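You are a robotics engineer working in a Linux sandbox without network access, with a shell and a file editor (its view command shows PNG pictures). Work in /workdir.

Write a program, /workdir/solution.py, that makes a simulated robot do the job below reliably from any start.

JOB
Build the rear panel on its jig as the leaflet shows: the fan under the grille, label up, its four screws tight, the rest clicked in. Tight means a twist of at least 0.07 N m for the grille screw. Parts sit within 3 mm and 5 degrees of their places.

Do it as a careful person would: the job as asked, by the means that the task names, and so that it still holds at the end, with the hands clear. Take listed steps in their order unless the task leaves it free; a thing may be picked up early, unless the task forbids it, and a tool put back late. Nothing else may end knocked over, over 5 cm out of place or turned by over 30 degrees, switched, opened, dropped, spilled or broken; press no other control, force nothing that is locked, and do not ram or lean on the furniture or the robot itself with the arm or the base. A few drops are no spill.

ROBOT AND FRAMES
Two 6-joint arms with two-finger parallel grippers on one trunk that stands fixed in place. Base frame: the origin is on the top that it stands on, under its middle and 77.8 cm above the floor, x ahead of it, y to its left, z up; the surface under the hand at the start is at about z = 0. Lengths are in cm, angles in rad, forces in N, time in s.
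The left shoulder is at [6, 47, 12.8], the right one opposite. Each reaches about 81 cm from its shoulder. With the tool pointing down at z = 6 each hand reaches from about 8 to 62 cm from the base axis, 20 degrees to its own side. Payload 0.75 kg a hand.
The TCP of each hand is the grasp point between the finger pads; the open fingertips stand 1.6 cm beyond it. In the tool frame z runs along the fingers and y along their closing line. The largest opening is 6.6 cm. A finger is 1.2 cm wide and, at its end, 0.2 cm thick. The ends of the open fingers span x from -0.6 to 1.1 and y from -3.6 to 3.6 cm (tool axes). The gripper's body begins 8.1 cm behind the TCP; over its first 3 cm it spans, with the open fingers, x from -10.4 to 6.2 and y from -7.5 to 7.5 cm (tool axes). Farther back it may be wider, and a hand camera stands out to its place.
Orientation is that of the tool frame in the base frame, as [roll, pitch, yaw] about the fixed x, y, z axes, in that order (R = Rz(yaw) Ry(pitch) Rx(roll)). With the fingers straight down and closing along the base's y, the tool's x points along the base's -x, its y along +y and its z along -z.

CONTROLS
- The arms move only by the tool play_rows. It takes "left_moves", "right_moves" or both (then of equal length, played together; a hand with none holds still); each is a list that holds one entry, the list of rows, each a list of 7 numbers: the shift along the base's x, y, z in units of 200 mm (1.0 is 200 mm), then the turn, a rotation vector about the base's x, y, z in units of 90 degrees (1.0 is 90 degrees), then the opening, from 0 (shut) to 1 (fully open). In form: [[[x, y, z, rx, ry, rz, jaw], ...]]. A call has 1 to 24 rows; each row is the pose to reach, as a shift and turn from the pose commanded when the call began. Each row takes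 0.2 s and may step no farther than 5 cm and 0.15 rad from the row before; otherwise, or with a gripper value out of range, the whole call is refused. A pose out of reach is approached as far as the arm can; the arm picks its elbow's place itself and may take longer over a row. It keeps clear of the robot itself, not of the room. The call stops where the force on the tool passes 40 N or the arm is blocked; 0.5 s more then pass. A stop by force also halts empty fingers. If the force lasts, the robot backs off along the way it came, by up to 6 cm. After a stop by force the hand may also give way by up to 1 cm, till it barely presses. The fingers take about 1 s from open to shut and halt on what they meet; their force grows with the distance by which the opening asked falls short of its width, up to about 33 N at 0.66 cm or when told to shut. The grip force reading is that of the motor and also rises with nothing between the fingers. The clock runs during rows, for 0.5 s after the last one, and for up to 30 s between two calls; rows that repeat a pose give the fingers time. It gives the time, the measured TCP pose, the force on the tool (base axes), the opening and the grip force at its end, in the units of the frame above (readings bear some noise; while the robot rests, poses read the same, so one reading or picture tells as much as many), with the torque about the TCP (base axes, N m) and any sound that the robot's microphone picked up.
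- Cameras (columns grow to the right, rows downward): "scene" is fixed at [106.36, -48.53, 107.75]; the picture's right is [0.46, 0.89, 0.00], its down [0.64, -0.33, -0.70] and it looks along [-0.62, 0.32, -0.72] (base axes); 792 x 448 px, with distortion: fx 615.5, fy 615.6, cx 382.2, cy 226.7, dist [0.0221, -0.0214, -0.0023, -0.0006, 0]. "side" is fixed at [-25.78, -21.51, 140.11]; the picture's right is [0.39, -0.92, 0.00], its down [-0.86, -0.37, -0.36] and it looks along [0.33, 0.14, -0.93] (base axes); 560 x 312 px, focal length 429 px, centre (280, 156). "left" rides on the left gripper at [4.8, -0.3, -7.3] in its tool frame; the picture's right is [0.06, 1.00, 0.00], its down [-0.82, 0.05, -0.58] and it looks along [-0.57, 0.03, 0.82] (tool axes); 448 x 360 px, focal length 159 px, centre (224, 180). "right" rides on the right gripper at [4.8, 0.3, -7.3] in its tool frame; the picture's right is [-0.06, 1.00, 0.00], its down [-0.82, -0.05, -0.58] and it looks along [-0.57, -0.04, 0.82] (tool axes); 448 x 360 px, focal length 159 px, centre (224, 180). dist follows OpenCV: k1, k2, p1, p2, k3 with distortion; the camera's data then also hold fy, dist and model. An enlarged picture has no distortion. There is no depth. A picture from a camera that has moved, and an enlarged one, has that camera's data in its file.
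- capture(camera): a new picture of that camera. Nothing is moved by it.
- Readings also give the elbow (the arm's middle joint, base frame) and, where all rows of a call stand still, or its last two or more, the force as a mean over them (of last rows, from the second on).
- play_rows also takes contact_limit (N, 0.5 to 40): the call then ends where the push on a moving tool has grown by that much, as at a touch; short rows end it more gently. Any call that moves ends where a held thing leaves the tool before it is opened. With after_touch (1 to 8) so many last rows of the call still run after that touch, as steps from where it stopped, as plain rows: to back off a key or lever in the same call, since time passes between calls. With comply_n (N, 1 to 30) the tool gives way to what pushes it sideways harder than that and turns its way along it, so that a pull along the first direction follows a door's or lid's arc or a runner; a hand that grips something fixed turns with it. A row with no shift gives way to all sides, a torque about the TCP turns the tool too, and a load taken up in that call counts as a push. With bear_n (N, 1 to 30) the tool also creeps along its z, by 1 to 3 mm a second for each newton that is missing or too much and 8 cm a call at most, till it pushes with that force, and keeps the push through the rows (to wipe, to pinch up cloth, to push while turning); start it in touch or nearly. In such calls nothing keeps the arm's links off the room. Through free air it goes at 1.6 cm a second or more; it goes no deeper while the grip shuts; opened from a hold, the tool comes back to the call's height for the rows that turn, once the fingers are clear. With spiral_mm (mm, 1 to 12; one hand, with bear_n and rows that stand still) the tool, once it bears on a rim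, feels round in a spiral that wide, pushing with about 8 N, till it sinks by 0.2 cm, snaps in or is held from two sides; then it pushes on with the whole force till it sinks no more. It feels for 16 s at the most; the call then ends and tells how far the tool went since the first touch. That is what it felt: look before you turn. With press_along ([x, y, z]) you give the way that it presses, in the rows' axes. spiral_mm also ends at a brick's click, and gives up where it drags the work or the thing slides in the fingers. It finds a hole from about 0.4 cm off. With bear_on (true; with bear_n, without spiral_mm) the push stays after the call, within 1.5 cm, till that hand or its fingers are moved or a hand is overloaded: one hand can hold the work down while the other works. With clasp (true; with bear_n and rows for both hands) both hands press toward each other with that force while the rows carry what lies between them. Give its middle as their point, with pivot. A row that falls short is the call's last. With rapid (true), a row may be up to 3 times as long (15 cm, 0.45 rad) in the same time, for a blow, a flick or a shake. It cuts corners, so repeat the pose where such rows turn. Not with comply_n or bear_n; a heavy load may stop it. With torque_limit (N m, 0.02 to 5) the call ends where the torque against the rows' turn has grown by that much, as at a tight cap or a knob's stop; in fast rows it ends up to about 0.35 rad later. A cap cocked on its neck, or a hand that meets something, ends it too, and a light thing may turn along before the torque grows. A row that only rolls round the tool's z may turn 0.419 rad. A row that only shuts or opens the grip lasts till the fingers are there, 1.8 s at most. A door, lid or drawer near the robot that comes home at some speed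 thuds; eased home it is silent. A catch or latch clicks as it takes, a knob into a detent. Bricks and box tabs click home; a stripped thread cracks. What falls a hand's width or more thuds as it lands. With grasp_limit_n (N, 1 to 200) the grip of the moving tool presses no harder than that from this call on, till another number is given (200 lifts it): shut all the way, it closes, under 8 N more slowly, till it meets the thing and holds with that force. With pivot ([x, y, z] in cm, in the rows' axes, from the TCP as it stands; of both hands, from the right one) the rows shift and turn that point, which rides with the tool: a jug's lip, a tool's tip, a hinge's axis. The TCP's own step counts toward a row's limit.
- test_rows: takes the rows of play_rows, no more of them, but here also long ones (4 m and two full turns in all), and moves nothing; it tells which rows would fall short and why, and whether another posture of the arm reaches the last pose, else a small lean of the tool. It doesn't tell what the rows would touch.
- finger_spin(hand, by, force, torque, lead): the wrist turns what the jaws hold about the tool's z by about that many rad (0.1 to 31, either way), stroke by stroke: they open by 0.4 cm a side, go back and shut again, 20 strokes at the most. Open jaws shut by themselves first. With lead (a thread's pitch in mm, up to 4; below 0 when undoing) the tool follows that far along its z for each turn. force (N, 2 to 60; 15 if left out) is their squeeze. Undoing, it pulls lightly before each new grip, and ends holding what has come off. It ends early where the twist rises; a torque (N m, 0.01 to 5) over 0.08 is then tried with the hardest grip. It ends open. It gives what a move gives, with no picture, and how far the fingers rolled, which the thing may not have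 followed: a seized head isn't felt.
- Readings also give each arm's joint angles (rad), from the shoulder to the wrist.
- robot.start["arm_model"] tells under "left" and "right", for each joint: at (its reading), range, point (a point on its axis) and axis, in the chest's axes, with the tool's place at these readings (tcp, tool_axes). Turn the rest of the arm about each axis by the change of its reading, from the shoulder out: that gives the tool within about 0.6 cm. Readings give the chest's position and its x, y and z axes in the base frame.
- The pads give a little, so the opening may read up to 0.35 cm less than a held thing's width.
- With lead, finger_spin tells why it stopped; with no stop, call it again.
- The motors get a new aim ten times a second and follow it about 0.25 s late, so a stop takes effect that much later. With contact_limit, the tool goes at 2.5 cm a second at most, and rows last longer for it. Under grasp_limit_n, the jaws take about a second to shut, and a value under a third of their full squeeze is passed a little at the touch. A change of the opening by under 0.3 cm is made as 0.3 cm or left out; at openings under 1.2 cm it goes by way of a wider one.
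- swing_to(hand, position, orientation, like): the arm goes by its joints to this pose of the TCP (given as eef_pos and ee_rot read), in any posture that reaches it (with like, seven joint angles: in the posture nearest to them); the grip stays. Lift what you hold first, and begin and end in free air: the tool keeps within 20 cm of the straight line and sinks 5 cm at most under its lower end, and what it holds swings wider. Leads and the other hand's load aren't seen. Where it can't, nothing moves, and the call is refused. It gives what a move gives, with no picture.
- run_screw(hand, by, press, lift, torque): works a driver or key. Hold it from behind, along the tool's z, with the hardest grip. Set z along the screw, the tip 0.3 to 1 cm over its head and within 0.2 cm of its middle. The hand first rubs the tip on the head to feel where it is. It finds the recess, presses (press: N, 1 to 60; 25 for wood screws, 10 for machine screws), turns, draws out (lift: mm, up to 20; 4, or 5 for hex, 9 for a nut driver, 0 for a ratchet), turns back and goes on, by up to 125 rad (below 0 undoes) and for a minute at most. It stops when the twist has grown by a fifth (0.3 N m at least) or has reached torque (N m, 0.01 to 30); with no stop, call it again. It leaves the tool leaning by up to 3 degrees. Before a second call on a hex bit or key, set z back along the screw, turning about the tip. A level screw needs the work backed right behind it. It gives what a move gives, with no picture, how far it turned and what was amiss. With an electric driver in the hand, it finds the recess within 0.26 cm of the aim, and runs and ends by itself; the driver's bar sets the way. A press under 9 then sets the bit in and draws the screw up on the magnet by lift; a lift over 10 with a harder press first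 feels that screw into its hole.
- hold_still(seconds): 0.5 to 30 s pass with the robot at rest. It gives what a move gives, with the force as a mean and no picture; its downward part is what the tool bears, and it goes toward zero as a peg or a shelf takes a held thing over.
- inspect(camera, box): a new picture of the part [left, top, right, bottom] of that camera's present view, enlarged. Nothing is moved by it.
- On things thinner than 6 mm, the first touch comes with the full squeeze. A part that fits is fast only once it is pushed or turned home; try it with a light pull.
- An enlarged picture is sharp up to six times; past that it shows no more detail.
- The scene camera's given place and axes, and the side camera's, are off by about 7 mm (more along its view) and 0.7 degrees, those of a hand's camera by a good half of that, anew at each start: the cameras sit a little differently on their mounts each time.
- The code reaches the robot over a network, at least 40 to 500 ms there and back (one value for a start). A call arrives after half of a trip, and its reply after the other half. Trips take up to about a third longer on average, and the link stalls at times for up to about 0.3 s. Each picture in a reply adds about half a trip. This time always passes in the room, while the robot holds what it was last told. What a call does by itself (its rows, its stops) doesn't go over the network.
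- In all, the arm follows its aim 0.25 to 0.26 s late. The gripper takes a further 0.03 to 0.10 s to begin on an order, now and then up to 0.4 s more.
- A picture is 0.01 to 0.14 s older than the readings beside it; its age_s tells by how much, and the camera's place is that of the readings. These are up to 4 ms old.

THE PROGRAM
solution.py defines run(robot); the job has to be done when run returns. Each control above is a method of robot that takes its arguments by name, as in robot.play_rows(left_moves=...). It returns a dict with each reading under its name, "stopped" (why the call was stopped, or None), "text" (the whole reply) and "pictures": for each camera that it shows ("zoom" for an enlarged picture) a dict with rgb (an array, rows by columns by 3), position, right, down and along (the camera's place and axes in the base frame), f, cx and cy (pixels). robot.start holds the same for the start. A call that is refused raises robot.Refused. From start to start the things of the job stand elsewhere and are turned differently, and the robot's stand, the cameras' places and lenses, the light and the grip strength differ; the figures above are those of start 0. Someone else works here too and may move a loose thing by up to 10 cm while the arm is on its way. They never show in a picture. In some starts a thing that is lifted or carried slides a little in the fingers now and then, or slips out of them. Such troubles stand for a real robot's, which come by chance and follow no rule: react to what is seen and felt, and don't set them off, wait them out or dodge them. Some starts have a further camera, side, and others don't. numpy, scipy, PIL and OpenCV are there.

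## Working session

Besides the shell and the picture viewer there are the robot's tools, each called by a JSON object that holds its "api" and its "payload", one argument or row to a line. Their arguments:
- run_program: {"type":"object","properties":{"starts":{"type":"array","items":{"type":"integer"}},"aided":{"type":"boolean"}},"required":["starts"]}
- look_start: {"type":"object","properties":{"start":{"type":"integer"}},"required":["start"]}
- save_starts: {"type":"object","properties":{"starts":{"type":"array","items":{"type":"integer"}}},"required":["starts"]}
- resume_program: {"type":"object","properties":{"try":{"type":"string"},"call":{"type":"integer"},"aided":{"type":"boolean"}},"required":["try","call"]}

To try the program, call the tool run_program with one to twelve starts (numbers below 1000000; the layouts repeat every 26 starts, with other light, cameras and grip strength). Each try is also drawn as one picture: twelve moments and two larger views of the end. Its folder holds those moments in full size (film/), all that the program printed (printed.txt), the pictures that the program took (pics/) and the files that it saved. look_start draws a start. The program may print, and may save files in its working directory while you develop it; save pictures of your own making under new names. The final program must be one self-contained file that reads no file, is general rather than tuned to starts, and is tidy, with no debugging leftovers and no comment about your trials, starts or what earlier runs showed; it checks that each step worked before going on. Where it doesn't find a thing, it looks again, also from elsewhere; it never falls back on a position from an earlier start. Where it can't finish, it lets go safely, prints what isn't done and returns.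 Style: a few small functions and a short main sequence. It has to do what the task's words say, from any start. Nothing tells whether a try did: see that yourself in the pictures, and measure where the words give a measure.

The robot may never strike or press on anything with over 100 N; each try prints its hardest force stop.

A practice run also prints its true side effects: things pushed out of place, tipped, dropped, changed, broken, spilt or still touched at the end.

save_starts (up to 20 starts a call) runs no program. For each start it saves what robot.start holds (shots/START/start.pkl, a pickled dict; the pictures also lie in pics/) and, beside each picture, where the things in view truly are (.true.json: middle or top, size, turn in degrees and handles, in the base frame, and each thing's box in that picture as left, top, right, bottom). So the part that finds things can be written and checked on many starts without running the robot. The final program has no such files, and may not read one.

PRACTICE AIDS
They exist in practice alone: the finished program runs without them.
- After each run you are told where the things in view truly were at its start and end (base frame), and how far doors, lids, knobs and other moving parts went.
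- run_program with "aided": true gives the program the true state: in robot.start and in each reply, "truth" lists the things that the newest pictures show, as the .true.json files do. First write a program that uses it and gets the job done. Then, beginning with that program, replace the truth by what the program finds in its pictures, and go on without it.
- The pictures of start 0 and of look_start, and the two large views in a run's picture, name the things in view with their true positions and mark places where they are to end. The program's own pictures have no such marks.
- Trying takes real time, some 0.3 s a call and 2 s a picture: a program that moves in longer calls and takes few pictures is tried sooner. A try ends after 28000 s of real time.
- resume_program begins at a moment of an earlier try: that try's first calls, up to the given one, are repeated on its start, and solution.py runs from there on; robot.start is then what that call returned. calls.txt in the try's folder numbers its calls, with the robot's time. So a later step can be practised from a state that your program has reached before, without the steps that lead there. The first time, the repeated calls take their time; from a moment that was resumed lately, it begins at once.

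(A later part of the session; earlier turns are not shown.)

```bash
cd /workdir && cat src/a_geom.py src/b_vision.py
```

```text
"""Builds the rear panel on its jig with two arms and their hand cameras.

Lengths are in cm, angles in rad unless a name says degrees, poses are 4 x 4 matrices.
"""
from itertools import product

import cv2
import numpy as np
from scipy.optimize import least_squares
from scipy.spatial import ConvexHull
from scipy.spatial.transform import Rotation

# ---------------------------------------------------------------- geometry

X, Y, Z = np.eye(3)
DOWN = np.diag([-1.0, 1.0, -1.0, 1.0])
norm, inv = np.linalg.norm, np.linalg.inv


class Trouble(Exception):
    """A step did not work out."""


def pose(place=(0, 0, 0), turn=(0, 0, 0)):
    T = np.eye(4)
    T[:3, :3], T[:3, 3] = cv2.Rodrigues(np.array(turn, float))[0], place
    return T


def spin(axis, degrees):
    return pose(turn=np.radians(degrees) * axis)


def apply(T, points):
    return np.asarray(points, float) @ T[:3, :3].T + T[:3, 3]


def nudge(T, step):
    """T shifted by step[:3] and turned about its own origin by step[3:], in the outer axes."""
    out = pose(turn=step[3:]) @ T
    out[:3, 3] = T[:3, 3] + step[:3]
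    return out


def between(A, B):
    """The step that nudges A onto B."""
    return np.r_[B[:3, 3] - A[:3, 3], Rotation.from_matrix(B[:3, :3] @ A[:3, :3].T).as_rotvec()]


def raised(T, height):
    return pose(height * Z) @ T


def heading(vector):
    return np.degrees(np.arctan2(vector[1], vector[0]))


def turns(axis, angles):
    """Rotation matrices about the y (1) or z (2) axis."""
    R = np.zeros(np.shape(angles) + (3, 3))
    i, j = (axis + 1) % 3, (axis + 2) % 3
    R[..., axis, axis] = 1
    R[..., i, i] = R[..., j, j] = np.cos(angles)
    R[..., j, i] = np.sin(angles)
    R[..., i, j] = -np.sin(angles)
    return R


# ---------------------------------------------------------------- kinematics

UPPER_ARM, FOREARM, HAND = np.array([6.0, 0, 30]), 30.0, 20.0
JOINT_LOW = np.array([-3.0, -1.75, 0.45, -3.0, 0.25, -3.0])
JOINT_HIGH = np.array([3.0, 1.19, 3.05, 3.0, 2.16, 3.0])


def shoulder(sign):
    return np.array([6.0, -47 * sign, 12.8])


def forward(q, sign):
    """Tool poses, elbows and wrists for joint angles (..., 6); sign is 1 right, -1 left."""
    upper = turns(2, sign * q[..., 0]) @ turns(1, q[..., 1])
    fore = upper @ turns(1, q[..., 2])
    T = np.zeros(q.shape[:-1] + (4, 4))
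    T[..., :3, :3] = fore @ turns(2, sign * q[..., 3]) @ turns(1, q[..., 4]) @ turns(2, sign * q[..., 5])
    elbow = shoulder(sign) + upper @ UPPER_ARM
    wrist = elbow + FOREARM * fore[..., 2]
    T[..., :3, 3], T[..., 3, 3] = wrist + HAND * T[..., :3, 2], 1
    return T, elbow, wrist


def inverse(T, sign):
    """Elbow-up joint angles for tool poses (..., 4, 4)."""
    x, y, z = np.moveaxis(T[..., :3, 3] - HAND * T[..., :3, 2] - shoulder(sign), -1, 0)
    upper, crook = norm(UPPER_ARM), np.arctan2(UPPER_ARM[0], UPPER_ARM[2])
    bend = np.arccos(np.clip((x * x + y * y + z * z - upper ** 2 - FOREARM ** 2) / (2 * upper * FOREARM), -1, 1))
    pan = np.arctan2(y, x)
    lift = np.arctan2(np.hypot(x, y), z) - np.arctan2(FOREARM * np.sin(bend), upper + FOREARM * np.cos(bend))
    W = np.swapaxes(turns(2, pan) @ turns(1, lift + bend), -1, -2) @ T[..., :3, :3]
    return np.stack([sign * pan, lift - crook, bend + crook, sign * np.arctan2(W[..., 1, 2], W[..., 0, 2]),
                     np.arccos(np.clip(W[..., 2, 2], -1, 1)), sign * np.arctan2(W[..., 2, 1], -W[..., 2, 0])], -1)


# ---------------------------------------------------------------- shapes and pictures

def rect(length, width, z, x=0, y=0):
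    return np.array([[x + a * length / 2, y + b * width / 2, z] for a, b in ((-1, -1), (1, -1), (1, 1), (-1, 1))])


def ring(diameter, z, x=0, y=0, corners=20):
    a = np.arange(corners) * 2 * np.pi / corners + 0.01
    return np.c_[x + diameter / 2 * np.cos(a), y + diameter / 2 * np.sin(a), np.full(corners, z)]


def box(length, width, low, high, x=0, y=0):
    return np.vstack([rect(length, width, low, x, y), rect(length, width, high, x, y)])


def rounded(length, width, radius, low, high):
    return np.vstack([box(length - 2 * radius * (1 - np.cos(a)), width - 2 * radius * (1 - np.sin(a)), low, high)
                      for a in np.radians([0, 30, 60, 90])])


def plug(length, width, low, high, chamfer):
    return np.vstack([rect(length - 2 * chamfer, width - 2 * chamfer, low), box(length, width, low + chamfer, high)])


def lathe(*rings):
    return np.vstack([ring(diameter, z) for diameter, z in rings])


class Shape:
    """Convex solids, marks (anticlockwise outlines on upward faces), and sheets with holes.

    A sheet is a box with the outlines of the holes through it; it hides nothing.
    """

    def __init__(self, solids, marks=(), sheet=None, holes=()):
        self.solids = list(solids) + ([] if sheet is None else [sheet])
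        self.points, self.opaque = np.vstack(self.solids), len(solids)
        self.faces, edges = [], []
        for solid in self.solids:
            hull = ConvexHull(solid)
            self.faces.append(np.unique(hull.equations.round(5), axis=0))
            for (i, corner), j in np.ndenumerate(hull.neighbors):
                a, b = hull.equations[[i, j], :3]
                if j > i and a @ b < 0.9999:
                    edges.append((*solid[np.delete(hull.simplices[i], corner)], a, b, a @ b < 0.8))
        rims = [(mark, Z, True) for mark in marks] + [(hole, Z, False) for hole in holes]
        rims += [(hole * (1, 1, 0), -Z, False) for hole in holes]
        for rim, face, sharp in rims:
            for a, b in zip(rim, np.roll(rim, -1, 0)):
                edges.append((a, b, face, np.cross(Z, b - a), sharp))
        self.starts, self.ends, *self.sides, self.sharp = map(np.array, zip(*edges))
        self.middle = (self.points.min(0) + self.points.max(0)) / 2
        self.radius = norm(self.points - self.middle, axis=1).max()

    def distance(self, points):
        return np.min([(points @ faces[:, :3].T + faces[:, 3]).max(-1) for faces in self.faces], 0)

    def hides(self, eye, points, margin=-0.01):
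        hidden = np.zeros(len(points), bool)
        for faces in self.faces[:self.opaque]:
            a, b = points @ faces[:, :3].T + faces[:, 3] - margin, faces[:, :3] @ eye + faces[:, 3] - margin
            cut = a / (a - b + 1e-12)
            enter, leave = np.where((a > 0) & (b <= 0), cut, 0), np.where((a <= 0) & (b > 0), cut, 1)
            hidden |= (enter.max(1) < leave.min(1)) & ~((a > 0) & (b > 0)).any(1)
        return hidden

    def visible_edges(self, view, T, spacing=4):
        """Points every few pixels along the outlines and creases in view, and their directions."""
        eye = apply(inv(T), view.T[:3, 3])
        start, run = self.starts, self.ends - self.starts
        sight = eye - start - run / 2
        facing = ((np.array(self.sides) * sight).sum(-1) > 0).sum(0)
        count = norm(np.cross(run, sight), axis=1) / (sight ** 2).sum(1) * view.f / spacing
        count = np.minimum(count, 600) * ((facing == 1) | (facing == 2) & self.sharp)
        ends = np.r_[0, np.cumsum(count)]
        marks = np.arange(0.5, ends[-1])
        edge = np.searchsorted(ends, marks) - 1
        points = start[edge] + run[edge] * ((marks - ends[edge]) / count[edge])[:, None]
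        keep = np.flatnonzero(view.sees(apply(T, points)))
        keep = keep[~self.hides(eye, points[keep])]
        return points[keep], run[edge[keep]]


class View:
    """A picture, its camera's pose, and the (shape, pose) pairs that block its sight."""

    def __init__(self, picture, T, blockers=()):
        self.rgb, self.f, self.T, self.blockers = picture['rgb'], picture['f'], T, list(blockers)
        self.centre = np.array([picture['cx'], picture['cy']]) - 0.5
        self.smooth, self.edges = cv2.GaussianBlur(self.rgb.astype(np.float32), (0, 0), 0.8), None

    def project(self, points):
        local = apply(inv(self.T), points)
        return local[..., :2] / np.maximum(local[..., 2:], 1e-3) * self.f + self.centre

    def on_level(self, pixels, z):
        rays = np.insert((np.asarray(pixels, float) - self.centre) / self.f, 2, 1, -1) @ self.T[:3, :3].T
        return self.T[:3, 3] + rays * (z - self.T[2, 3]) / np.minimum(rays[..., 2:], -1e-3)

    def sees(self, points):
        pixels = self.project(points)
        seen = (pixels > 3).all(1) & (pixels < np.array(self.rgb.shape[1::-1]) - 4).all(1)
        for shape, T in self.blockers:
            seen[seen] = ~shape.hides(apply(inv(T), self.T[:3, 3]), apply(inv(T), points[seen]), 0.07)
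        return seen

    def silhouette(self, solids, T):
        mask = np.zeros(self.rgb.shape[:2], np.uint8)
        for solid in solids:
            corners = np.clip(self.project(apply(T, solid)), -1e4, 1e4) * 16
            cv2.fillConvexPoly(mask, cv2.convexHull(corners.astype(np.int32)), 1, shift=4)
        return mask

    def foreign(self):
        """The pixels that show neither the green bench nor the blue plate of the jig."""
        red, green, blue = np.moveaxis(self.smooth, -1, 0)
        tint, light = (green - red) / (green + red + 20), np.maximum(green, blue)
        ground = tint > max(np.percentile(tint, 85), 0.18) - 0.095
        return ~ground | (light < 0.35 * np.median(np.r_[light[ground], 0]))

    def colours(self, pixels):
        u, v = np.moveaxis(pixels.astype(np.float32), -1, 0)
        return cv2.remap(self.smooth, u, v, cv2.INTER_CUBIC, borderMode=cv2.BORDER_REPLICATE)

    def edginess(self, pixels, along):
        """How clearly an edge runs near each pixel in the direction given for it, from 0 to 1."""
        if self.edges is None:
            down, right = np.gradient(self.smooth, axis=(0, 1))
            slopes = [norm(down * np.cos(a) - right * np.sin(a), axis=2) for a in np.arange(8) * np.pi / 8]
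            clear = np.clip((2 * np.array(slopes) - np.roll(slopes, 4, 0) - 3) / 10, 0, 1)
            self.edges = np.array([cv2.GaussianBlur(cv2.dilate(e, np.ones((3, 3))), (0, 0), 2) for e in clear])
        u, v = np.moveaxis(np.clip(pixels, 0, np.array(self.rgb.shape[1::-1]) - 1).round().astype(int), -1, 0)
        return self.edges[(np.arctan2(along[:, 1], along[:, 0]) * 8 / np.pi).round().astype(int) % 8, v, u]

    def find_edges(self, points, directions, reach):
        """Looks across each model edge for the picture's edge: its pixel, normal and weight."""
        pixels = self.project(points)
        along = self.project(points + 1e-3 * directions) - pixels
        along /= norm(along, axis=1)[:, None] + 1e-12
        across = along[:, ::-1] * (1, -1)
        steps = np.arange(-reach - 1.5, reach + 1.6, 0.5)
        lines = pixels[:, None] + steps[:, None] * across[:, None]
        profile = sum(self.colours(lines + side * along[:, None]) for side in (-1.3, 0, 1.3)) / 3
        slope = norm(profile[:, 2:] - profile[:, :-2], axis=2)
        left, mid, right, steps = slope[:, :-2], slope[:, 1:-1], slope[:, 2:], steps[2:-2]
        merit = ((mid > left) & (mid >= right)) * np.sqrt(mid) * np.exp(-0.7 * (steps / reach) ** 2)
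        best = np.arange(len(points)), merit.argmax(1)
        weight = np.clip((mid[best] - 3) / 10, 0, 1) * (merit[best] > 0)
        peak = 0.25 * (left - right)[best] / np.minimum((left - 2 * mid + right)[best], -1e-6)
        return pixels + (steps[best[1]] + np.clip(peak, -0.5, 0.5))[:, None] * across, across, weight

    def slopes(self, points, across, origin):
        """How far the points move across their edges, in pixels, for a nudge about origin."""
        local = apply(inv(self.T), points)
        pull = np.c_[across, -(across * local[:, :2]).sum(1) / local[:, 2]] * self.f / local[:, 2:]
        pull = pull @ self.T[:3, :3].T
        return np.c_[pull, np.cross(points - origin, pull)]


class Fit:
    """The pose of a shape, refined till its edges lie on those in the view.

    spread is how far the guess may be off, as a nudge of the frame axes. share is the part of the
    shape's edges that was found, and weight the information that the view holds on the pose.
    """

    def __init__(self, view, shape, guess, spread, reaches, axes=None, start=None):
        prior = inv(nudges(guess, spread, axes))
        prior, self.share, self.weight = prior.T @ prior, 0.0, np.zeros((6, 6))
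        self.T = guess if start is None else start
        for reach in reaches:
            points, directions = shape.visible_edges(view, self.T)
            if not len(points):
                break
            pixels, across, found = view.find_edges(apply(self.T, points), directions @ self.T[:3, :3].T, reach)
            for _ in range(3):
                miss = ((pixels - view.project(apply(self.T, points))) * across).sum(1)
                slopes = view.slopes(apply(self.T, points), across, self.T[:3, 3])
                weighted = slopes.T * found / (1 + (3 * miss / reach) ** 2) / 4
                self.weight, self.share = weighted @ slopes, np.mean(found * (abs(miss) < 1.5))
                pull = weighted @ miss - prior @ between(guess, self.T)
                self.T = nudge(self.T, np.linalg.solve(self.weight + prior, pull))


def nudges(T, spread, axes):
    """As columns, the nudges of T that come of nudging the frame axes by each part of the spread."""
    axes = pose(T[:3, 3]) if axes is None else axes
    R = axes[:3, :3]
    return np.block([[R, np.cross(R.T, T[:3, 3] - axes[:3, 3]).T], [0 * R, R]]) * spread


def seek(view, shape, guess, spread, axes=None):
    """The best fit from the likeliest of many poses scattered round the guess."""
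    points, directions = shape.visible_edges(view, guess, 7)
    steps = np.random.default_rng(0).normal(size=(1500, 6)) @ nudges(guess, spread, axes).T
    if len(points):
        points, directions = apply(guess, points), directions @ guess[:3, :3].T
        moved = points + steps[:, None, :3] + np.cross(steps[:, None, 3:], points - guess[:3, 3])
        along = view.project(points + 1e-3 * directions) - view.project(points)
        steps = steps[np.argsort(-view.edginess(view.project(moved), along).mean(1))]
    starts = [guess] + [nudge(guess, step) for step in steps[:4]]
    return max((Fit(view, shape, guess, spread, (7, 5, 3, 3), axes, start) for start in starts), key=lambda fit: fit.share)
```

```bash
cd /workdir && cat src/c_models.py src/d_arm.py
```

```text
# ---------------------------------------------------------------- the things of the job

TIP = np.array([0.35, 0, 1.64])                      # middle of the fingertips' end, in the tool frame
OPEN = 6.6
FAN_X, PANEL_LEVEL, SHEET = -8, 3.5, 0.2
SCREW_HOLES = [(FAN_X + a, b) for a, b in ((-2.5, -2.5), (2.5, 2.5), (-2.5, 2.5), (2.5, -2.5))]
SLOT_XS = 8.9 + 2.032 * np.arange(4)


def corner_guides(x, half_x, half_y, leg_x, leg_y, straight, top, chamfer):
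    profile = (0, 1), (0.5, 1), (0, straight), (chamfer, top), (0.5, top)
    for a, b in product((-1, 1), repeat=2):
        yield np.array([(x + a * (half_x + t), b * (half_y + s), z) for t, z in profile for s in (-leg_y, 0.5)])
        yield np.array([(x + a * (half_x + s), b * (half_y + t), z) for t, z in profile for s in (-leg_x, 0)])


def finger_section(opening, back):
    """The corners of one finger, so far behind its end."""
    return np.array([(x, opening / 2 + y, TIP[2] - back) for x in (-0.14 - 0.363 * back, 0.85 + 0.197 * back)
                     for y in (0.1 * back, min(0.155 + 0.465 * back, 2.9))])


def fingers(opening, *backs):
    finger = np.vstack([finger_section(opening, back) for back in backs])
    return Shape([finger, finger * (1, -1, 1)])


def blank(length, width, plug_length, plug_width, rib_length, rib_width):
    return Shape([plug(plug_length, plug_width, 0, 0.58, 0.12), box(length, width, 0.58, 0.69),
                  box(rib_length, rib_width, 0.69, 1.7)])


def paddle(*profile):
    return np.array([(x, y, z) for x, top in profile for y in (-0.55, 0.55) for z in (1.6, top)])


JIG = Shape([box(36.4, 12.8, 0, 1),
             *(box(1.4, 1.2, 1, PANEL_LEVEL, x, y) for x in (-15.8, -3, 7, 15.8) for y in (-4.4, 4.4)),
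             *corner_guides(FAN_X, 3.03, 3.03, 1.1, 1.1, 1.8, 2.2, 0.25),
             *corner_guides(0, 16.53, 5.03, 1.8, 1.3, 3.9, 4.4, 0.35)])
PANEL = Shape([box(33, 0.15, 0, 1.6, 0, y) for y in (-4.925, 4.925)], sheet=box(33, 9.7, 0, SHEET), holes=[
    rect(1.96, 1.34, SHEET, -14, 2.1), rect(2.75, 2, SHEET, -14, -2), rect(10, 3, SHEET, 2.2, -2.1),
    *(ring(0.55, SHEET, x, y) for x, y in SCREW_HOLES), *(ring(1.62, SHEET, x, 2.4) for x in (0, 4.4)),
    *(rect(1.15, 7.05, SHEET, x) for x in SLOT_XS)])
FAN = Shape([rounded(6, 6, 0.3, 0, 0.35), rounded(6, 6, 0.3, 2.15, 2.5), lathe((5.95, 0.35), (5.95, 2.15)),
             *(lathe((0.8, 0.35), (0.8, 2.15)) + (x - FAN_X, y, 0) for x, y in SCREW_HOLES)],
            [rect(1.82, 1.82, 2.52), ring(5.68, 2.5, corners=32), *(ring(0.41, 2.5, x - FAN_X, y) for x, y in SCREW_HOLES)])
SCREW = Shape([lathe((0.3, 0), (0.5, 0.12), (0.5, 0.85)), lathe((0.9, 0.85), (0.9, 1.19), (0.55, 1.4))])
ROCKER = Shape([plug(1.9, 1.28, 0, 1.3, 0.15), box(2.19, 1.55, 1.3, 1.6),
                paddle((-0.85, 1.8), (0, 1.89)), paddle((0, 1.89), (0.85, 2.15))])
INLET = Shape([plug(2.7, 1.95, 0, 1.8, 0.18), rounded(3.1, 2.4, 0.2, 1.8, 2.5)],
              [np.c_[[-1.2, 1.2, 1.2, 0.7, -0.7, -1.2], [-0.8, -0.8, 0.3, 0.8, 0.8, 0.3], [2.5] * 6]])
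GROMMET = Shape([lathe((1.3, 0), (1.59, 0.19), (1.59, 0.7)), lathe((2.3, 0.7), (2.3, 1.3), (2.02, 1.42))])
PORT_BLANK = blank(10.6, 3.6, 9.94, 2.93, 4.4, 0.56)
SLOT_BLANK = blank(7.82, 1.71, 6.98, 1.09, 3.6, 0.47)


# ---------------------------------------------------------------- the room and the arms

USUAL_LAG = np.array([[-2, -32, -11, -3, -4, -3], [2, -2, 1, 3, 4, 3]]) / 1000   # of joints going down, going up


class Thing:
    def __init__(self, shape, T):
        self.shape, self.T = shape, T


def clearance(spheres, things):
    """The least gap between each set of spheres (..., n, 4) and the bench or the things."""
    centres, radii = spheres[..., :3], spheres[..., 3]
    gaps = centres[..., 2] - radii
    for thing in things:
        local = apply(inv(thing.T), centres)
        low, high = thing.shape.points.min(0), thing.shape.points.max(0)
        near = np.maximum(low - local, local - high).max(-1) - radii < np.minimum(gaps, 3)
        gaps[near] = np.minimum(gaps[near], thing.shape.distance(local[near]) - radii[near])
    return gaps.min(-1)


def hand_spheres(opening, spare):
    """Spheres that cover the hand, its bulky parts with some room to spare."""
    sections = [finger_section(opening, back) for back in (0, 0.35, 0.8, 1.4, 2.2, 3.2)]
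    finger = np.vstack([*sections, *((s[:2] + s[2:]) / 2 for s in sections)])
    side = np.vstack([np.c_[finger, np.zeros(len(finger))],
                      *((x, opening / 2 + 1.6, z, 1.5 + spare / 2) for x in (-1.3, 1) for z in (-3.6, -6.2)),
                      *((x, y, z, radius + spare) for x, y, z, radius in (
                          (0, 5.2, -10.3, 3), (0, 2, -10.3, 3), (-7.6, 1.3, -11.5, 3), (4.8, 0.3, -8, 1.6)))])
    return np.vstack([side, side * (1, -1, 1, 1), (0, 0, -15, 3.5 + spare), (0, 0, -20, 4 + spare)])


class Arm:
    """One arm. Poses given to it are true ones; it allows for its calibration and its joints' friction."""

    def __init__(self, robot, side, things):
        self.robot, self.side, self.sign, self.things = robot, side, 1 if side == 'right' else -1, things
        self.errors = np.zeros(14)                   # joint zeros, sag of shoulder and elbow, camera mount
        self.lag = USUAL_LAG
        self.read(robot.start)
        self.aim, self.jaw, self.load, self.held = forward(self.q, self.sign)[0], OPEN, None, None
        self.mount = inv(self.aim) @ camera_pose(robot.start['pictures'][side])

    def read(self, reply):
        turn = Rotation.from_euler('xyz', reply[self.side + '_ee_rot']).as_rotvec()
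        self.q = inverse(pose(reply[self.side + '_eef_pos'], turn), self.sign)
        self.opening, self.said = reply[self.side + '_gripper_width'], reply['text']

    def bend(self, q, errors):
        fore = np.sin(q[..., 1] + q[..., 2])
        loads = np.stack([np.sin(q[..., 1] + 0.2) + 0.7 * fore - 1, fore - 0.8], -1)
        return errors[:6] + (loads * errors[6:8]) @ np.eye(6)[1:3]

    def tool(self, q=None, errors=None):
        q, errors = self.q if q is None else q, self.errors if errors is None else errors
        return forward(q + self.bend(q, errors), self.sign)[0]

    def camera(self, q, errors):
        return self.tool(q, errors) @ nudge(self.mount, errors[8:])

    def joints(self, T):
        q = inverse(T, self.sign)
        return q - self.bend(q, self.errors)

    def gaps(self, q, opening, spare, skip=()):
        """The clearance of hand, forearm and load in each posture; -1 where it is out of reach."""
        reachable = ((q > JOINT_LOW) & (q < JOINT_HIGH)).all(-1)
        gaps, q = np.full(reachable.shape, -1.0), q[reachable]
        T, elbow, wrist = forward(q + self.bend(q, self.errors), self.sign)
        hand = hand_spheres(opening, spare)
        if self.load and self.load not in skip:
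            hand = np.vstack([hand, np.insert(apply(self.held, self.load.kind.skin), 3, 0, 1)])
        centres = [hand[:, :3] @ T[:, :3, :3].transpose(0, 2, 1) + T[:, None, :3, 3],
                   wrist[:, None] + np.linspace(0.2, 1, 5)[:, None] * (elbow - wrist)[:, None]]
        radii = np.r_[hand[:, 3], [3.5 + spare] * 5]
        spheres = np.insert(np.concatenate(centres, 1), 3, radii, 2)
        gaps[reachable] = clearance(spheres, [t for t in self.things if t is not self.load and t not in skip])
        return gaps

    def steps(self, path, pace=1.0):
        """The path through these postures, cut into rows."""
        rows = []
        for a, b in zip(path, path[1:]):
            poses = forward(np.linspace(a, b, 9), self.sign)[0]
            size = max(max(norm(d[:3]) / 3.8, norm(d[3:]) / 0.11) for d in map(between, poses, poses[1:]))
            rows += list(np.linspace(a, b, 2 + int(8 * size / pace))[1:])
        return np.array(rows)

    def play(self, aims, **options):
        """Sends joint aims as rows. False where the arm did not go as told."""
        for first in range(0, len(aims), 24):
            poses = forward(np.array(aims[first:first + 24]), self.sign)[0]
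            rows = [[*(between(self.aim, T) / np.repeat([20, np.pi / 2], 3)).tolist(), self.jaw / OPEN] for T in poses]
            reply = self.robot.play_rows(**{self.side + '_moves': [rows]}, **options)
            self.read(reply)
            self.aim = poses[-1]
            astray = norm(between(self.aim, forward(self.q, self.sign)[0]) * np.repeat([1, 25], 3)) > 9
            if reply['stopped'] or astray or 'out of reach' in self.said or 'bear_n' in options:
                self.rebase()
                return False
        return True

    def rebase(self):
        self.aim = forward(self.q + self.lag.mean(0), self.sign)[0]

    def resync(self):
        """In free air: makes the robot's commanded pose the one that is reckoned with here."""
        orientation = Rotation.from_matrix(self.aim[:3, :3]).as_euler('xyz').tolist()
        try:
            self.read(self.robot.swing_to(hand=self.side, position=self.aim[:3, 3].tolist(), orientation=orientation))
        except self.robot.Refused:
            self.rebase()

    def follow(self, path, pace=1.0, learn=True, **options):
        """Goes through the postures, each joint led by its lag, and learns the lags from where it ends."""
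        rows = self.steps([self.q, *path], pace)
        moves = np.diff(rows, axis=0, prepend=[self.q])
        ways = np.sign(moves) * (abs(moves) > 3e-4)
        aims = rows + self.lag.mean(0) + ways * np.diff(self.lag, axis=0) / 2
        first = inverse(self.aim, self.sign)
        aims = self.steps([first, (first + aims[0]) / 2, *aims, aims[-1]], 1.25)
        far = abs(rows[-1] - self.q).max() > 0.15
        done = self.play(aims, **options)
        if done and learn:
            used = np.array([ways[-1] < 0, ways[-1] > 0])
            change = np.clip(rows[-1] - self.q, -0.015, 0.015) * (0.45 * used + (0.3 if far else 0.15) * used[::-1])
            self.lag = USUAL_LAG + np.clip(self.lag + change - USUAL_LAG, -0.025, 0.025)
        return done

    def slide(self, T, pace=0.5, **options):
        """Moves the tool in a straight line."""
        now = self.tool()
        step = between(now, T)
        shares = np.linspace(0, 1, 2 + int(norm(step[:3]) / 1.8))[1:]
        return self.follow(self.joints(np.array([nudge(now, step * share) for share in shares])), pace, **options)

    def settle(self, T, tolerance=0.05, point=TIP):
        """Corrects till that point of the tool is where T has it, stirring as few joints as will do."""
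        weights = np.repeat([1, 6], 3)
        if norm(between(self.tool(), T)[:3]) > 0.4:
            self.slide(T)
        for _ in range(8):
            now, *stirred = self.tool(self.q + 1e-3 * np.eye(7, 6, -1)) @ pose(point)
            miss = between(now, T @ pose(point)) * weights
            if norm(miss[:3]) < tolerance and norm(miss[3:]) < 0.08 or norm(miss) > 1:
                break
            slopes = 1e3 * np.array([between(now, other) * weights for other in stirred]).T
            choices = [slopes * used for used in product((0, 1), repeat=6) if any(used)]
            best = min(choices, key=lambda J: norm(J @ np.linalg.pinv(J) @ miss - miss) ** 2 + norm(0.0012 * J) ** 2)
            self.follow([self.q + np.linalg.pinv(best) @ miss])

    def route(self, goal):
        """Postures by which the arm gets to goal, keeping clear of everything."""
        ends = np.array([self.q, goal])
        need = min(1.5, self.gaps(np.clip(ends, JOINT_LOW + 1e-3, JOINT_HIGH - 1e-3), self.jaw, 0.5).min() - 0.1)
        chance = np.random.default_rng(0)
        for attempt in range(400):
            if attempt < 8:
                vias = self.joints(np.array([raised(self.tool(q), 2.5 * attempt) for q in ends]))
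            else:
                vias = ends + chance.normal(size=(2, 6)) * (0.2, 0.25, 0.3, 0.3, 0.3, 0.5) - (0, 0.25, 0, 0, 0, 0)
            path = [*vias, goal] if attempt else [goal]
            rows = self.steps([self.q, *path], 0.5)
            if self.gaps(rows[min(1, len(rows) - 1):], self.jaw, 0.5).min() >= need:
                return path
        raise Trouble('no clear way for the %s arm' % self.side)

    def travel(self, T):
        for _ in range(3):
            if self.follow(self.route(self.joints(T)), 0.7 if self.load else 1.0):
                return
        raise Trouble('the %s arm cannot get there' % self.side)

    def grip(self, opening, **options):
        self.jaw = min(opening, OPEN)
        self.play([self.q + self.lag.mean(0)] * 3, **options)

    def look(self, point=None, size=None):
        """A view from the hand camera; with a point, enlarged to show so many cm round it."""
        if point is None:
            picture = self.robot.capture(camera=self.side)['pictures'][self.side]
        else:
            local = apply(inv(self.camera(self.q, self.errors)), point)
            half = np.array([224, 180]) * np.clip(size / 2 * 159 / 180 / local[2], 1 / 6, 1)
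            middle = np.clip(local[:2] / local[2] * 159 + (224, 180), half, (448, 360) - half)
            frame = np.r_[middle - half, middle + half].round().astype(int).tolist()
            picture = self.robot.inspect(camera=self.side, box=frame)['pictures']['zoom']
        self.q = inverse(camera_pose(picture) @ inv(self.mount), self.sign)
        return View(picture, self.camera(self.q, self.errors), [(fingers(self.opening, 0, 5.9, 9), self.tool())])


def camera_pose(picture):
    axes = np.array([picture['right'], picture['down'], picture['along']]).T
    return pose(picture['position'], Rotation.from_matrix(axes).as_rotvec())


def sight(point, bearing, slant, distance):
    """The tool pose from which the camera sees a point just clear of the fingertips.

    The line of sight has that bearing and slants so many degrees from the vertical.
    """
    line = pose(point) @ spin(Z, bearing) @ spin(Y, -slant) @ pose(distance * Z)
    return line @ spin(Y, 15) @ DOWN @ pose((-4.8, 0, 7.3))


def view_from(arm, poses, point=None, size=None, costs=0):
    """Looks at a point from the handiest of these poses; None if none is free."""
    q = arm.joints(np.array(poses))
    costs = np.where(arm.gaps(q, OPEN, 0.5) > 1.5, costs + 0.3 * abs(q - arm.q).max(1), np.inf)
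    for best in np.argsort(costs)[:3]:
        try:
            if np.isfinite(costs[best]):
                arm.travel(poses[best])
                return arm.look(point, size)
        except Trouble:
            continue
    return None


def park(arm):
    arm.jaw = arm.jaw if arm.load else OPEN
    arm.travel(pose((28, -47 * arm.sign, 28)) @ DOWN)
```

```bash
cd /workdir && cat src/e_calib.py src/f_room.py src/g_kinds.py src/h_find.py
```

```text
# ---------------------------------------------------------------- calibration on the jig

ERROR_SPREAD = np.r_[[0.04] * 6, 0.008, 0.008, [0.3] * 3, [0.008] * 3]
LOOSE = np.array([3, 3, 3, 0.1, 0.1, 0.1])


def level(T, z):
    """T laid flat at height z."""
    return pose((*T[:2, 3], z)) @ spin(Z, heading(T[:3, 0]))


def all_pixels(view):
    return np.moveaxis(np.indices(view.rgb.shape[:2])[::-1], 0, -1)


def largest_patch(mask):
    _, labels, stats, _ = cv2.connectedComponentsWithStats(mask.astype(np.uint8))
    return labels == 1 + np.argmax(np.r_[stats[1:, cv2.CC_STAT_AREA], 0])


def rectangle_poses(points):
    """Both poses that lay the x axis along a cloud of points on the bench."""
    middle, (length, width), angle = cv2.minAreaRect(points[:, :2].astype(np.float32))
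    return [pose((*middle, 0)) @ spin(Z, angle + 90 * (length < width) + flip) for flip in (0, 180)]


def jig_guesses(view):
    red, green, blue = np.moveaxis(view.smooth, -1, 0)
    ground = view.on_level(all_pixels(view), 1)
    mask = (blue - red > 0.42 * blue) & (blue > green + 8) & (abs(ground[..., :2] - (24, 0)) < (18, 36)).all(-1)
    plate = largest_patch(cv2.erode(mask.astype(np.uint8), np.ones((3, 3))))
    poses = rectangle_poses(ground[plate]) if plate.sum() > 500 else []
    return [T @ pose(shift * X) for T in poses for shift in (-2.5, 0, 2.5)]


def note(arm, view, fit, blur, of_jig):
    """One sighting of the jig or the fingers, with the matrix that weighs its misfit."""
    spread = inv(fit.weight + 1e-6 * np.eye(6)) + np.diag(blur * np.repeat([1, 0.05], 3)) ** 2
    return arm, arm.q, view.T, fit.T, np.linalg.cholesky(inv(spread)).T, of_jig


def solve_errors(arms, jig, notes):
    """The arms' errors and the jig's pose that explain all sightings best."""
    flat = level(jig.T, 0)

    def misfit(x):
        errors, T = dict(zip(arms, x[3:].reshape(2, -1))), nudge(flat, np.r_[x[:2], 0, 0, 0, x[2]])
        rows = [weigh @ between(seen, camera @ inv(arm.camera(q, errors[arm])) @ (T if of_jig else arm.tool(q, errors[arm])))
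                for arm, q, camera, seen, weigh, of_jig in notes]
        return np.r_[np.concatenate(rows), x[3:] / np.tile(ERROR_SPREAD, 2)]

    x = least_squares(misfit, np.r_[0, 0, 0, arms[0].errors, arms[1].errors], loss='soft_l1', f_scale=2, x_scale='jac').x
    jig.T, arms[0].errors, arms[1].errors = nudge(flat, np.r_[x[:2], 0, 0, 0, x[2]]), x[3:17], x[17:]


def sight_jig(view, jig):
    """The jig in this view: near where it is expected, else wherever it is blue."""
    best = None
    for guess in ([] if jig.T is None else [jig.T]) + jig_guesses(view):
        fit = Fit(view, JIG, guess, LOOSE, (14, 10, 7, 5, 4, 3, 2))
        best = fit if fit.share > (best.share if best else 0.66) else best
        if best and guess is jig.T:
            break
    return best


def varied_views(arm, jig, count):
    """Free poses that look at the jig, as unlike each other as may be, in a short round."""
    poses = np.array([sight(jig.T[:3, 3] + (0, along, 1), bearing, slant, distance) for along, bearing, slant, distance
                      in product((-9, -3, 3, 9), range(0, 360, 15), (5, 25, 45), (18, 24))])
    poses = poses[arm.gaps(arm.joints(poses), OPEN, 0.5) > 2]
    q, chosen, tour = arm.joints(poses) * (3, 3, 2, 2, 2, 1), [0], [arm.q * (3, 3, 2, 2, 2, 1)]
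    while len(chosen) < min(count, len(q)):
        chosen.append(norm(q[:, None] - q[chosen], axis=2).min(1).argmax())
    while chosen and len(q):
        nearest = chosen.pop(norm(q[chosen] - tour[-1], axis=1).argmin())
        tour.append(q[nearest])
        yield poses[nearest]


def calibrate(arms, things):
    """Finds the jig, and from views of it where hands and cameras truly are."""
    jig, notes = Thing(JIG, None), []

    def take(arm, poses):
        view = view_from(arm, poses)
        fit = view and sight_jig(view, jig)
        if fit:
            notes.append(note(arm, view, fit, 0.02, True))
            jig.T = fit.T if jig.T is None else jig.T
            solve_errors(arms, jig, notes)
        return bool(fit)

    for arm in arms:
        starts = [sight((x, -y * arm.sign, 1), 0, 15, 31) for x, y in ((23, 10), (20, 4), (27, 14), (17, 14))]
        if not any(take(arm, [T]) for T in starts) or sum(take(arm, [T]) for T in varied_views(arm, jig, 10)) < 5:
            raise Trouble('the %s camera does not find the jig' % arm.side)
        notes += finger_notes(arm)
        solve_errors(arms, jig, notes)
        park(arm)
    things.append(jig)
    return jig


def finger_notes(arm):
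    notes = []
    for opening in (2.5, OPEN):
        arm.grip(opening)
        view = arm.look(apply(arm.tool(), TIP - Z), opening + 1.5)
        view.blockers = [(fingers(arm.opening, 3.3, 5.9), arm.tool())]
        fit = Fit(view, fingers(arm.opening, 0, 3.5), arm.tool(), [0.2] * 3 + [0.01] * 3, (12, 8, 5, 3, 2))
        if fit.share > 0.4:
            notes.append(note(arm, view, fit, 0.03, False))
    return notes


# ---------------------------------------------------------------- the workstation

def robot_things():
    """The camera post and the arms' feet."""
    foot = Shape([lathe((21, 0), (21, 2)), lathe((12.5, 0), (19.4, 9), (19.4, 17)), box(16, 10, 0, 7, -11)])
    return [Thing(Shape([lathe((12.5, 0), (12.5, 6.5)), lathe((8, 0), (8, 130))]), pose()),
            *(Thing(foot, pose((6, y, 0))) for y in (-47, 47))]


def unknown_things():
    """Where tall things may stand, till the cameras have seen them."""
    return [Thing(Shape([box(40, 90, 0, 28, 66, -5)]), pose()), Thing(Shape([box(14, 36, 0, 24, 35, -30)]), pose()),
            Thing(Shape([box(90, 140, 0, 5, 30, 0)]), pose())]


def wake(robot, things):
    """Both arms rise, draw back and park."""
    arms = [Arm(robot, side, things) for side in ('left', 'right')]
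    for arm in arms:
        fold = max(0.9 - arm.q[2], 0)
        arm.follow([arm.q + (0, -0.35 - 0.6 * fold, fold, 0, 0, 0)], learn=False)
    for arm in arms:
        park(arm)
        arm.resync()
    return arms


# ---------------------------------------------------------------- how the parts are held

PADS = list(product((0, -0.2, 0.2), (0.65, 0.45, 0.27)))   # where a part may sit on the pads: across, behind the end
UPRIGHT, ROUND = np.eye(4), range(0, 360, 20)


class Kind:
    """A sort of part.

    It is so wide at its pinches (point, bearing of the fingers' breadth), looks the same when turned
    by its twins, and lies on the bench in one of its rests. grips are tool poses in its frame.
    """

    def __init__(self, name, shape, width, pinches, twins=(0, 180), rests=(UPRIGHT,), leans=range(-40, 41, 10)):
        self.name, self.shape, self.width = name, shape, width
        self.core = [solid * (0.82, 0.82, 1) for solid in shape.solids] if shape is SCREW else shape.solids
        self.twins = np.array([spin(Z, angle) for angle in twins])
        self.rests = [pose(-apply(T, shape.middle) * (1, 1, 0) - apply(T, shape.points)[:, 2].min() * Z) @ T for T in rests]
        low, high = shape.points.min(0), shape.points.max(0)
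        grid = np.array(list(product(*(np.linspace(a, b, 2 + int((b - a) / 2.5)) for a, b in zip(low, high)))))
        self.skin = grid if len(grid) > 8 else shape.points[ConvexHull(shape.points).vertices]
        tips = fingers(width + 0.1, 0, 0.5, 1).points
        choices = [(pose(point) @ spin(Z, bearing) @ spin(Y, lean) @ spin(Z, flip) @ DOWN @ pose((across, 0, behind) - TIP),
                    2 * abs(across) - 3 * behind)
                   for (point, bearing), flip, lean, (across, behind) in product(pinches, (0, 180), leans, PADS)]
        self.grips, self.costs = map(np.array, zip(*(c for c in choices if shape.distance(apply(c[0], tips)).min() > 0.03)))


TUMBLING = range(-90, 91, 6)
FANS = Kind('fan', FAN, 6, [((0, 0, 1.9), 0), ((0, 0, 1.9), 90)], (0,))
PANELS = Kind('panel', PANEL, 0.15, [((0, y, 0.95), 0) for y in (-4.925, 4.925)], (0,))
SCREWS = Kind('screw', SCREW, 0.9, [((0, 0, 1.02), 0)], ROUND, [spin(Y, 75), spin(Y, 180)], range(-150, 151, 6))
ROCKERS = Kind('rocker', ROCKER, 2.19, [((0, 0, 1.45), 90)], (0,), [UPRIGHT, spin(X, 82), spin(X, -82)], TUMBLING)
INLETS = Kind('inlet', INLET, 2.4, [((0, 0, 2.3), 0)], (0,))
GROMMETS = Kind('grommet', GROMMET, 2.3, [((0, 0, 1.05), 0)], ROUND)
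PORT_BLANKS = Kind('port blank', PORT_BLANK, 0.56, [((0, 0, 1.4), 0)])
SLOT_BLANKS = Kind('slot blank', SLOT_BLANK, 0.47, [((0, 0, 1.4), 0)])
KINDS = FANS, PANELS, SCREWS, ROCKERS, INLETS, GROMMETS, PORT_BLANKS, SLOT_BLANKS


class Part(Thing):
    def __init__(self, kind, T):
        super().__init__(kind.shape, T)
        self.kind, self.home = kind, False

    def middle(self):
        return apply(self.T, self.shape.middle)


# ---------------------------------------------------------------- finding the parts

ON_BENCH = (0.2, 0.2, 0.08, 0.01, 0.01, 0.07)        # how far a guess at a lying part may be off


def centre(mask):
    moments = cv2.moments(mask, True)
    return np.array([moments['m10'], moments['m01']]) / max(moments['m00'], 1)


def overlap(view, patch, free, kind, T):
    """How well the part's silhouette covers the patch, once it is shifted on its level onto it."""
    height = apply(T, kind.shape.middle)[2]
    for _ in range(3):
        drawn = view.silhouette(kind.core, T) & free
        shift = np.diff(view.on_level([centre(drawn), centre(patch)], height), axis=0)[0]
        T = pose(shift * drawn.any()) @ T
    return cv2.countNonZero(drawn & patch) / max(cv2.countNonZero(drawn | patch), 1), T


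def identify(view, patch, free, kinds, ground):
    """The kind and pose that explain a patch best, and how sure that is."""
    spot, guesses = pose((*view.on_level(centre(patch), ground + 0.8)[:2], ground)), []
    for kind in kinds:
        for rest in kind.rests:
            if 0.4 < (view.silhouette(kind.core, spot @ rest) & free).sum() / patch.sum() < 2.5:
                guesses += [(*overlap(view, patch, free, kind, spot @ spin(Z, yaw) @ rest), kind) for yaw in range(0, 360, 10)]
    guesses.sort(key=lambda guess: -guess[0])
    results, tried = [(0, None, None)], []
    for cover, T, kind in guesses:
        if cover > max(guesses[0][0] - 0.15, 0.5) and len(tried) < 10 and all(k is not kind or norm(between(T, t)[3:]) > 0.6 for k, t in tried):
            tried.append((kind, T))
            if kind is SCREWS:
                cover, T = max((overlap(view, patch, free, kind, nudge(T, np.r_[[0] * 5, a])) for a in np.linspace(-0.1, 0.1, 7)), key=lambda m: m[0])
                results.append((cover, kind, T, cover, 0))
            else:
                fit = seek(view, kind.shape, T, ON_BENCH)
                cover = overlap(view, patch, free, kind, fit.T)[0]
                results.append(((cover + fit.share) / 2, kind, fit.T, cover, fit.share))
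    return sorted(results, key=lambda result: -result[0])
```

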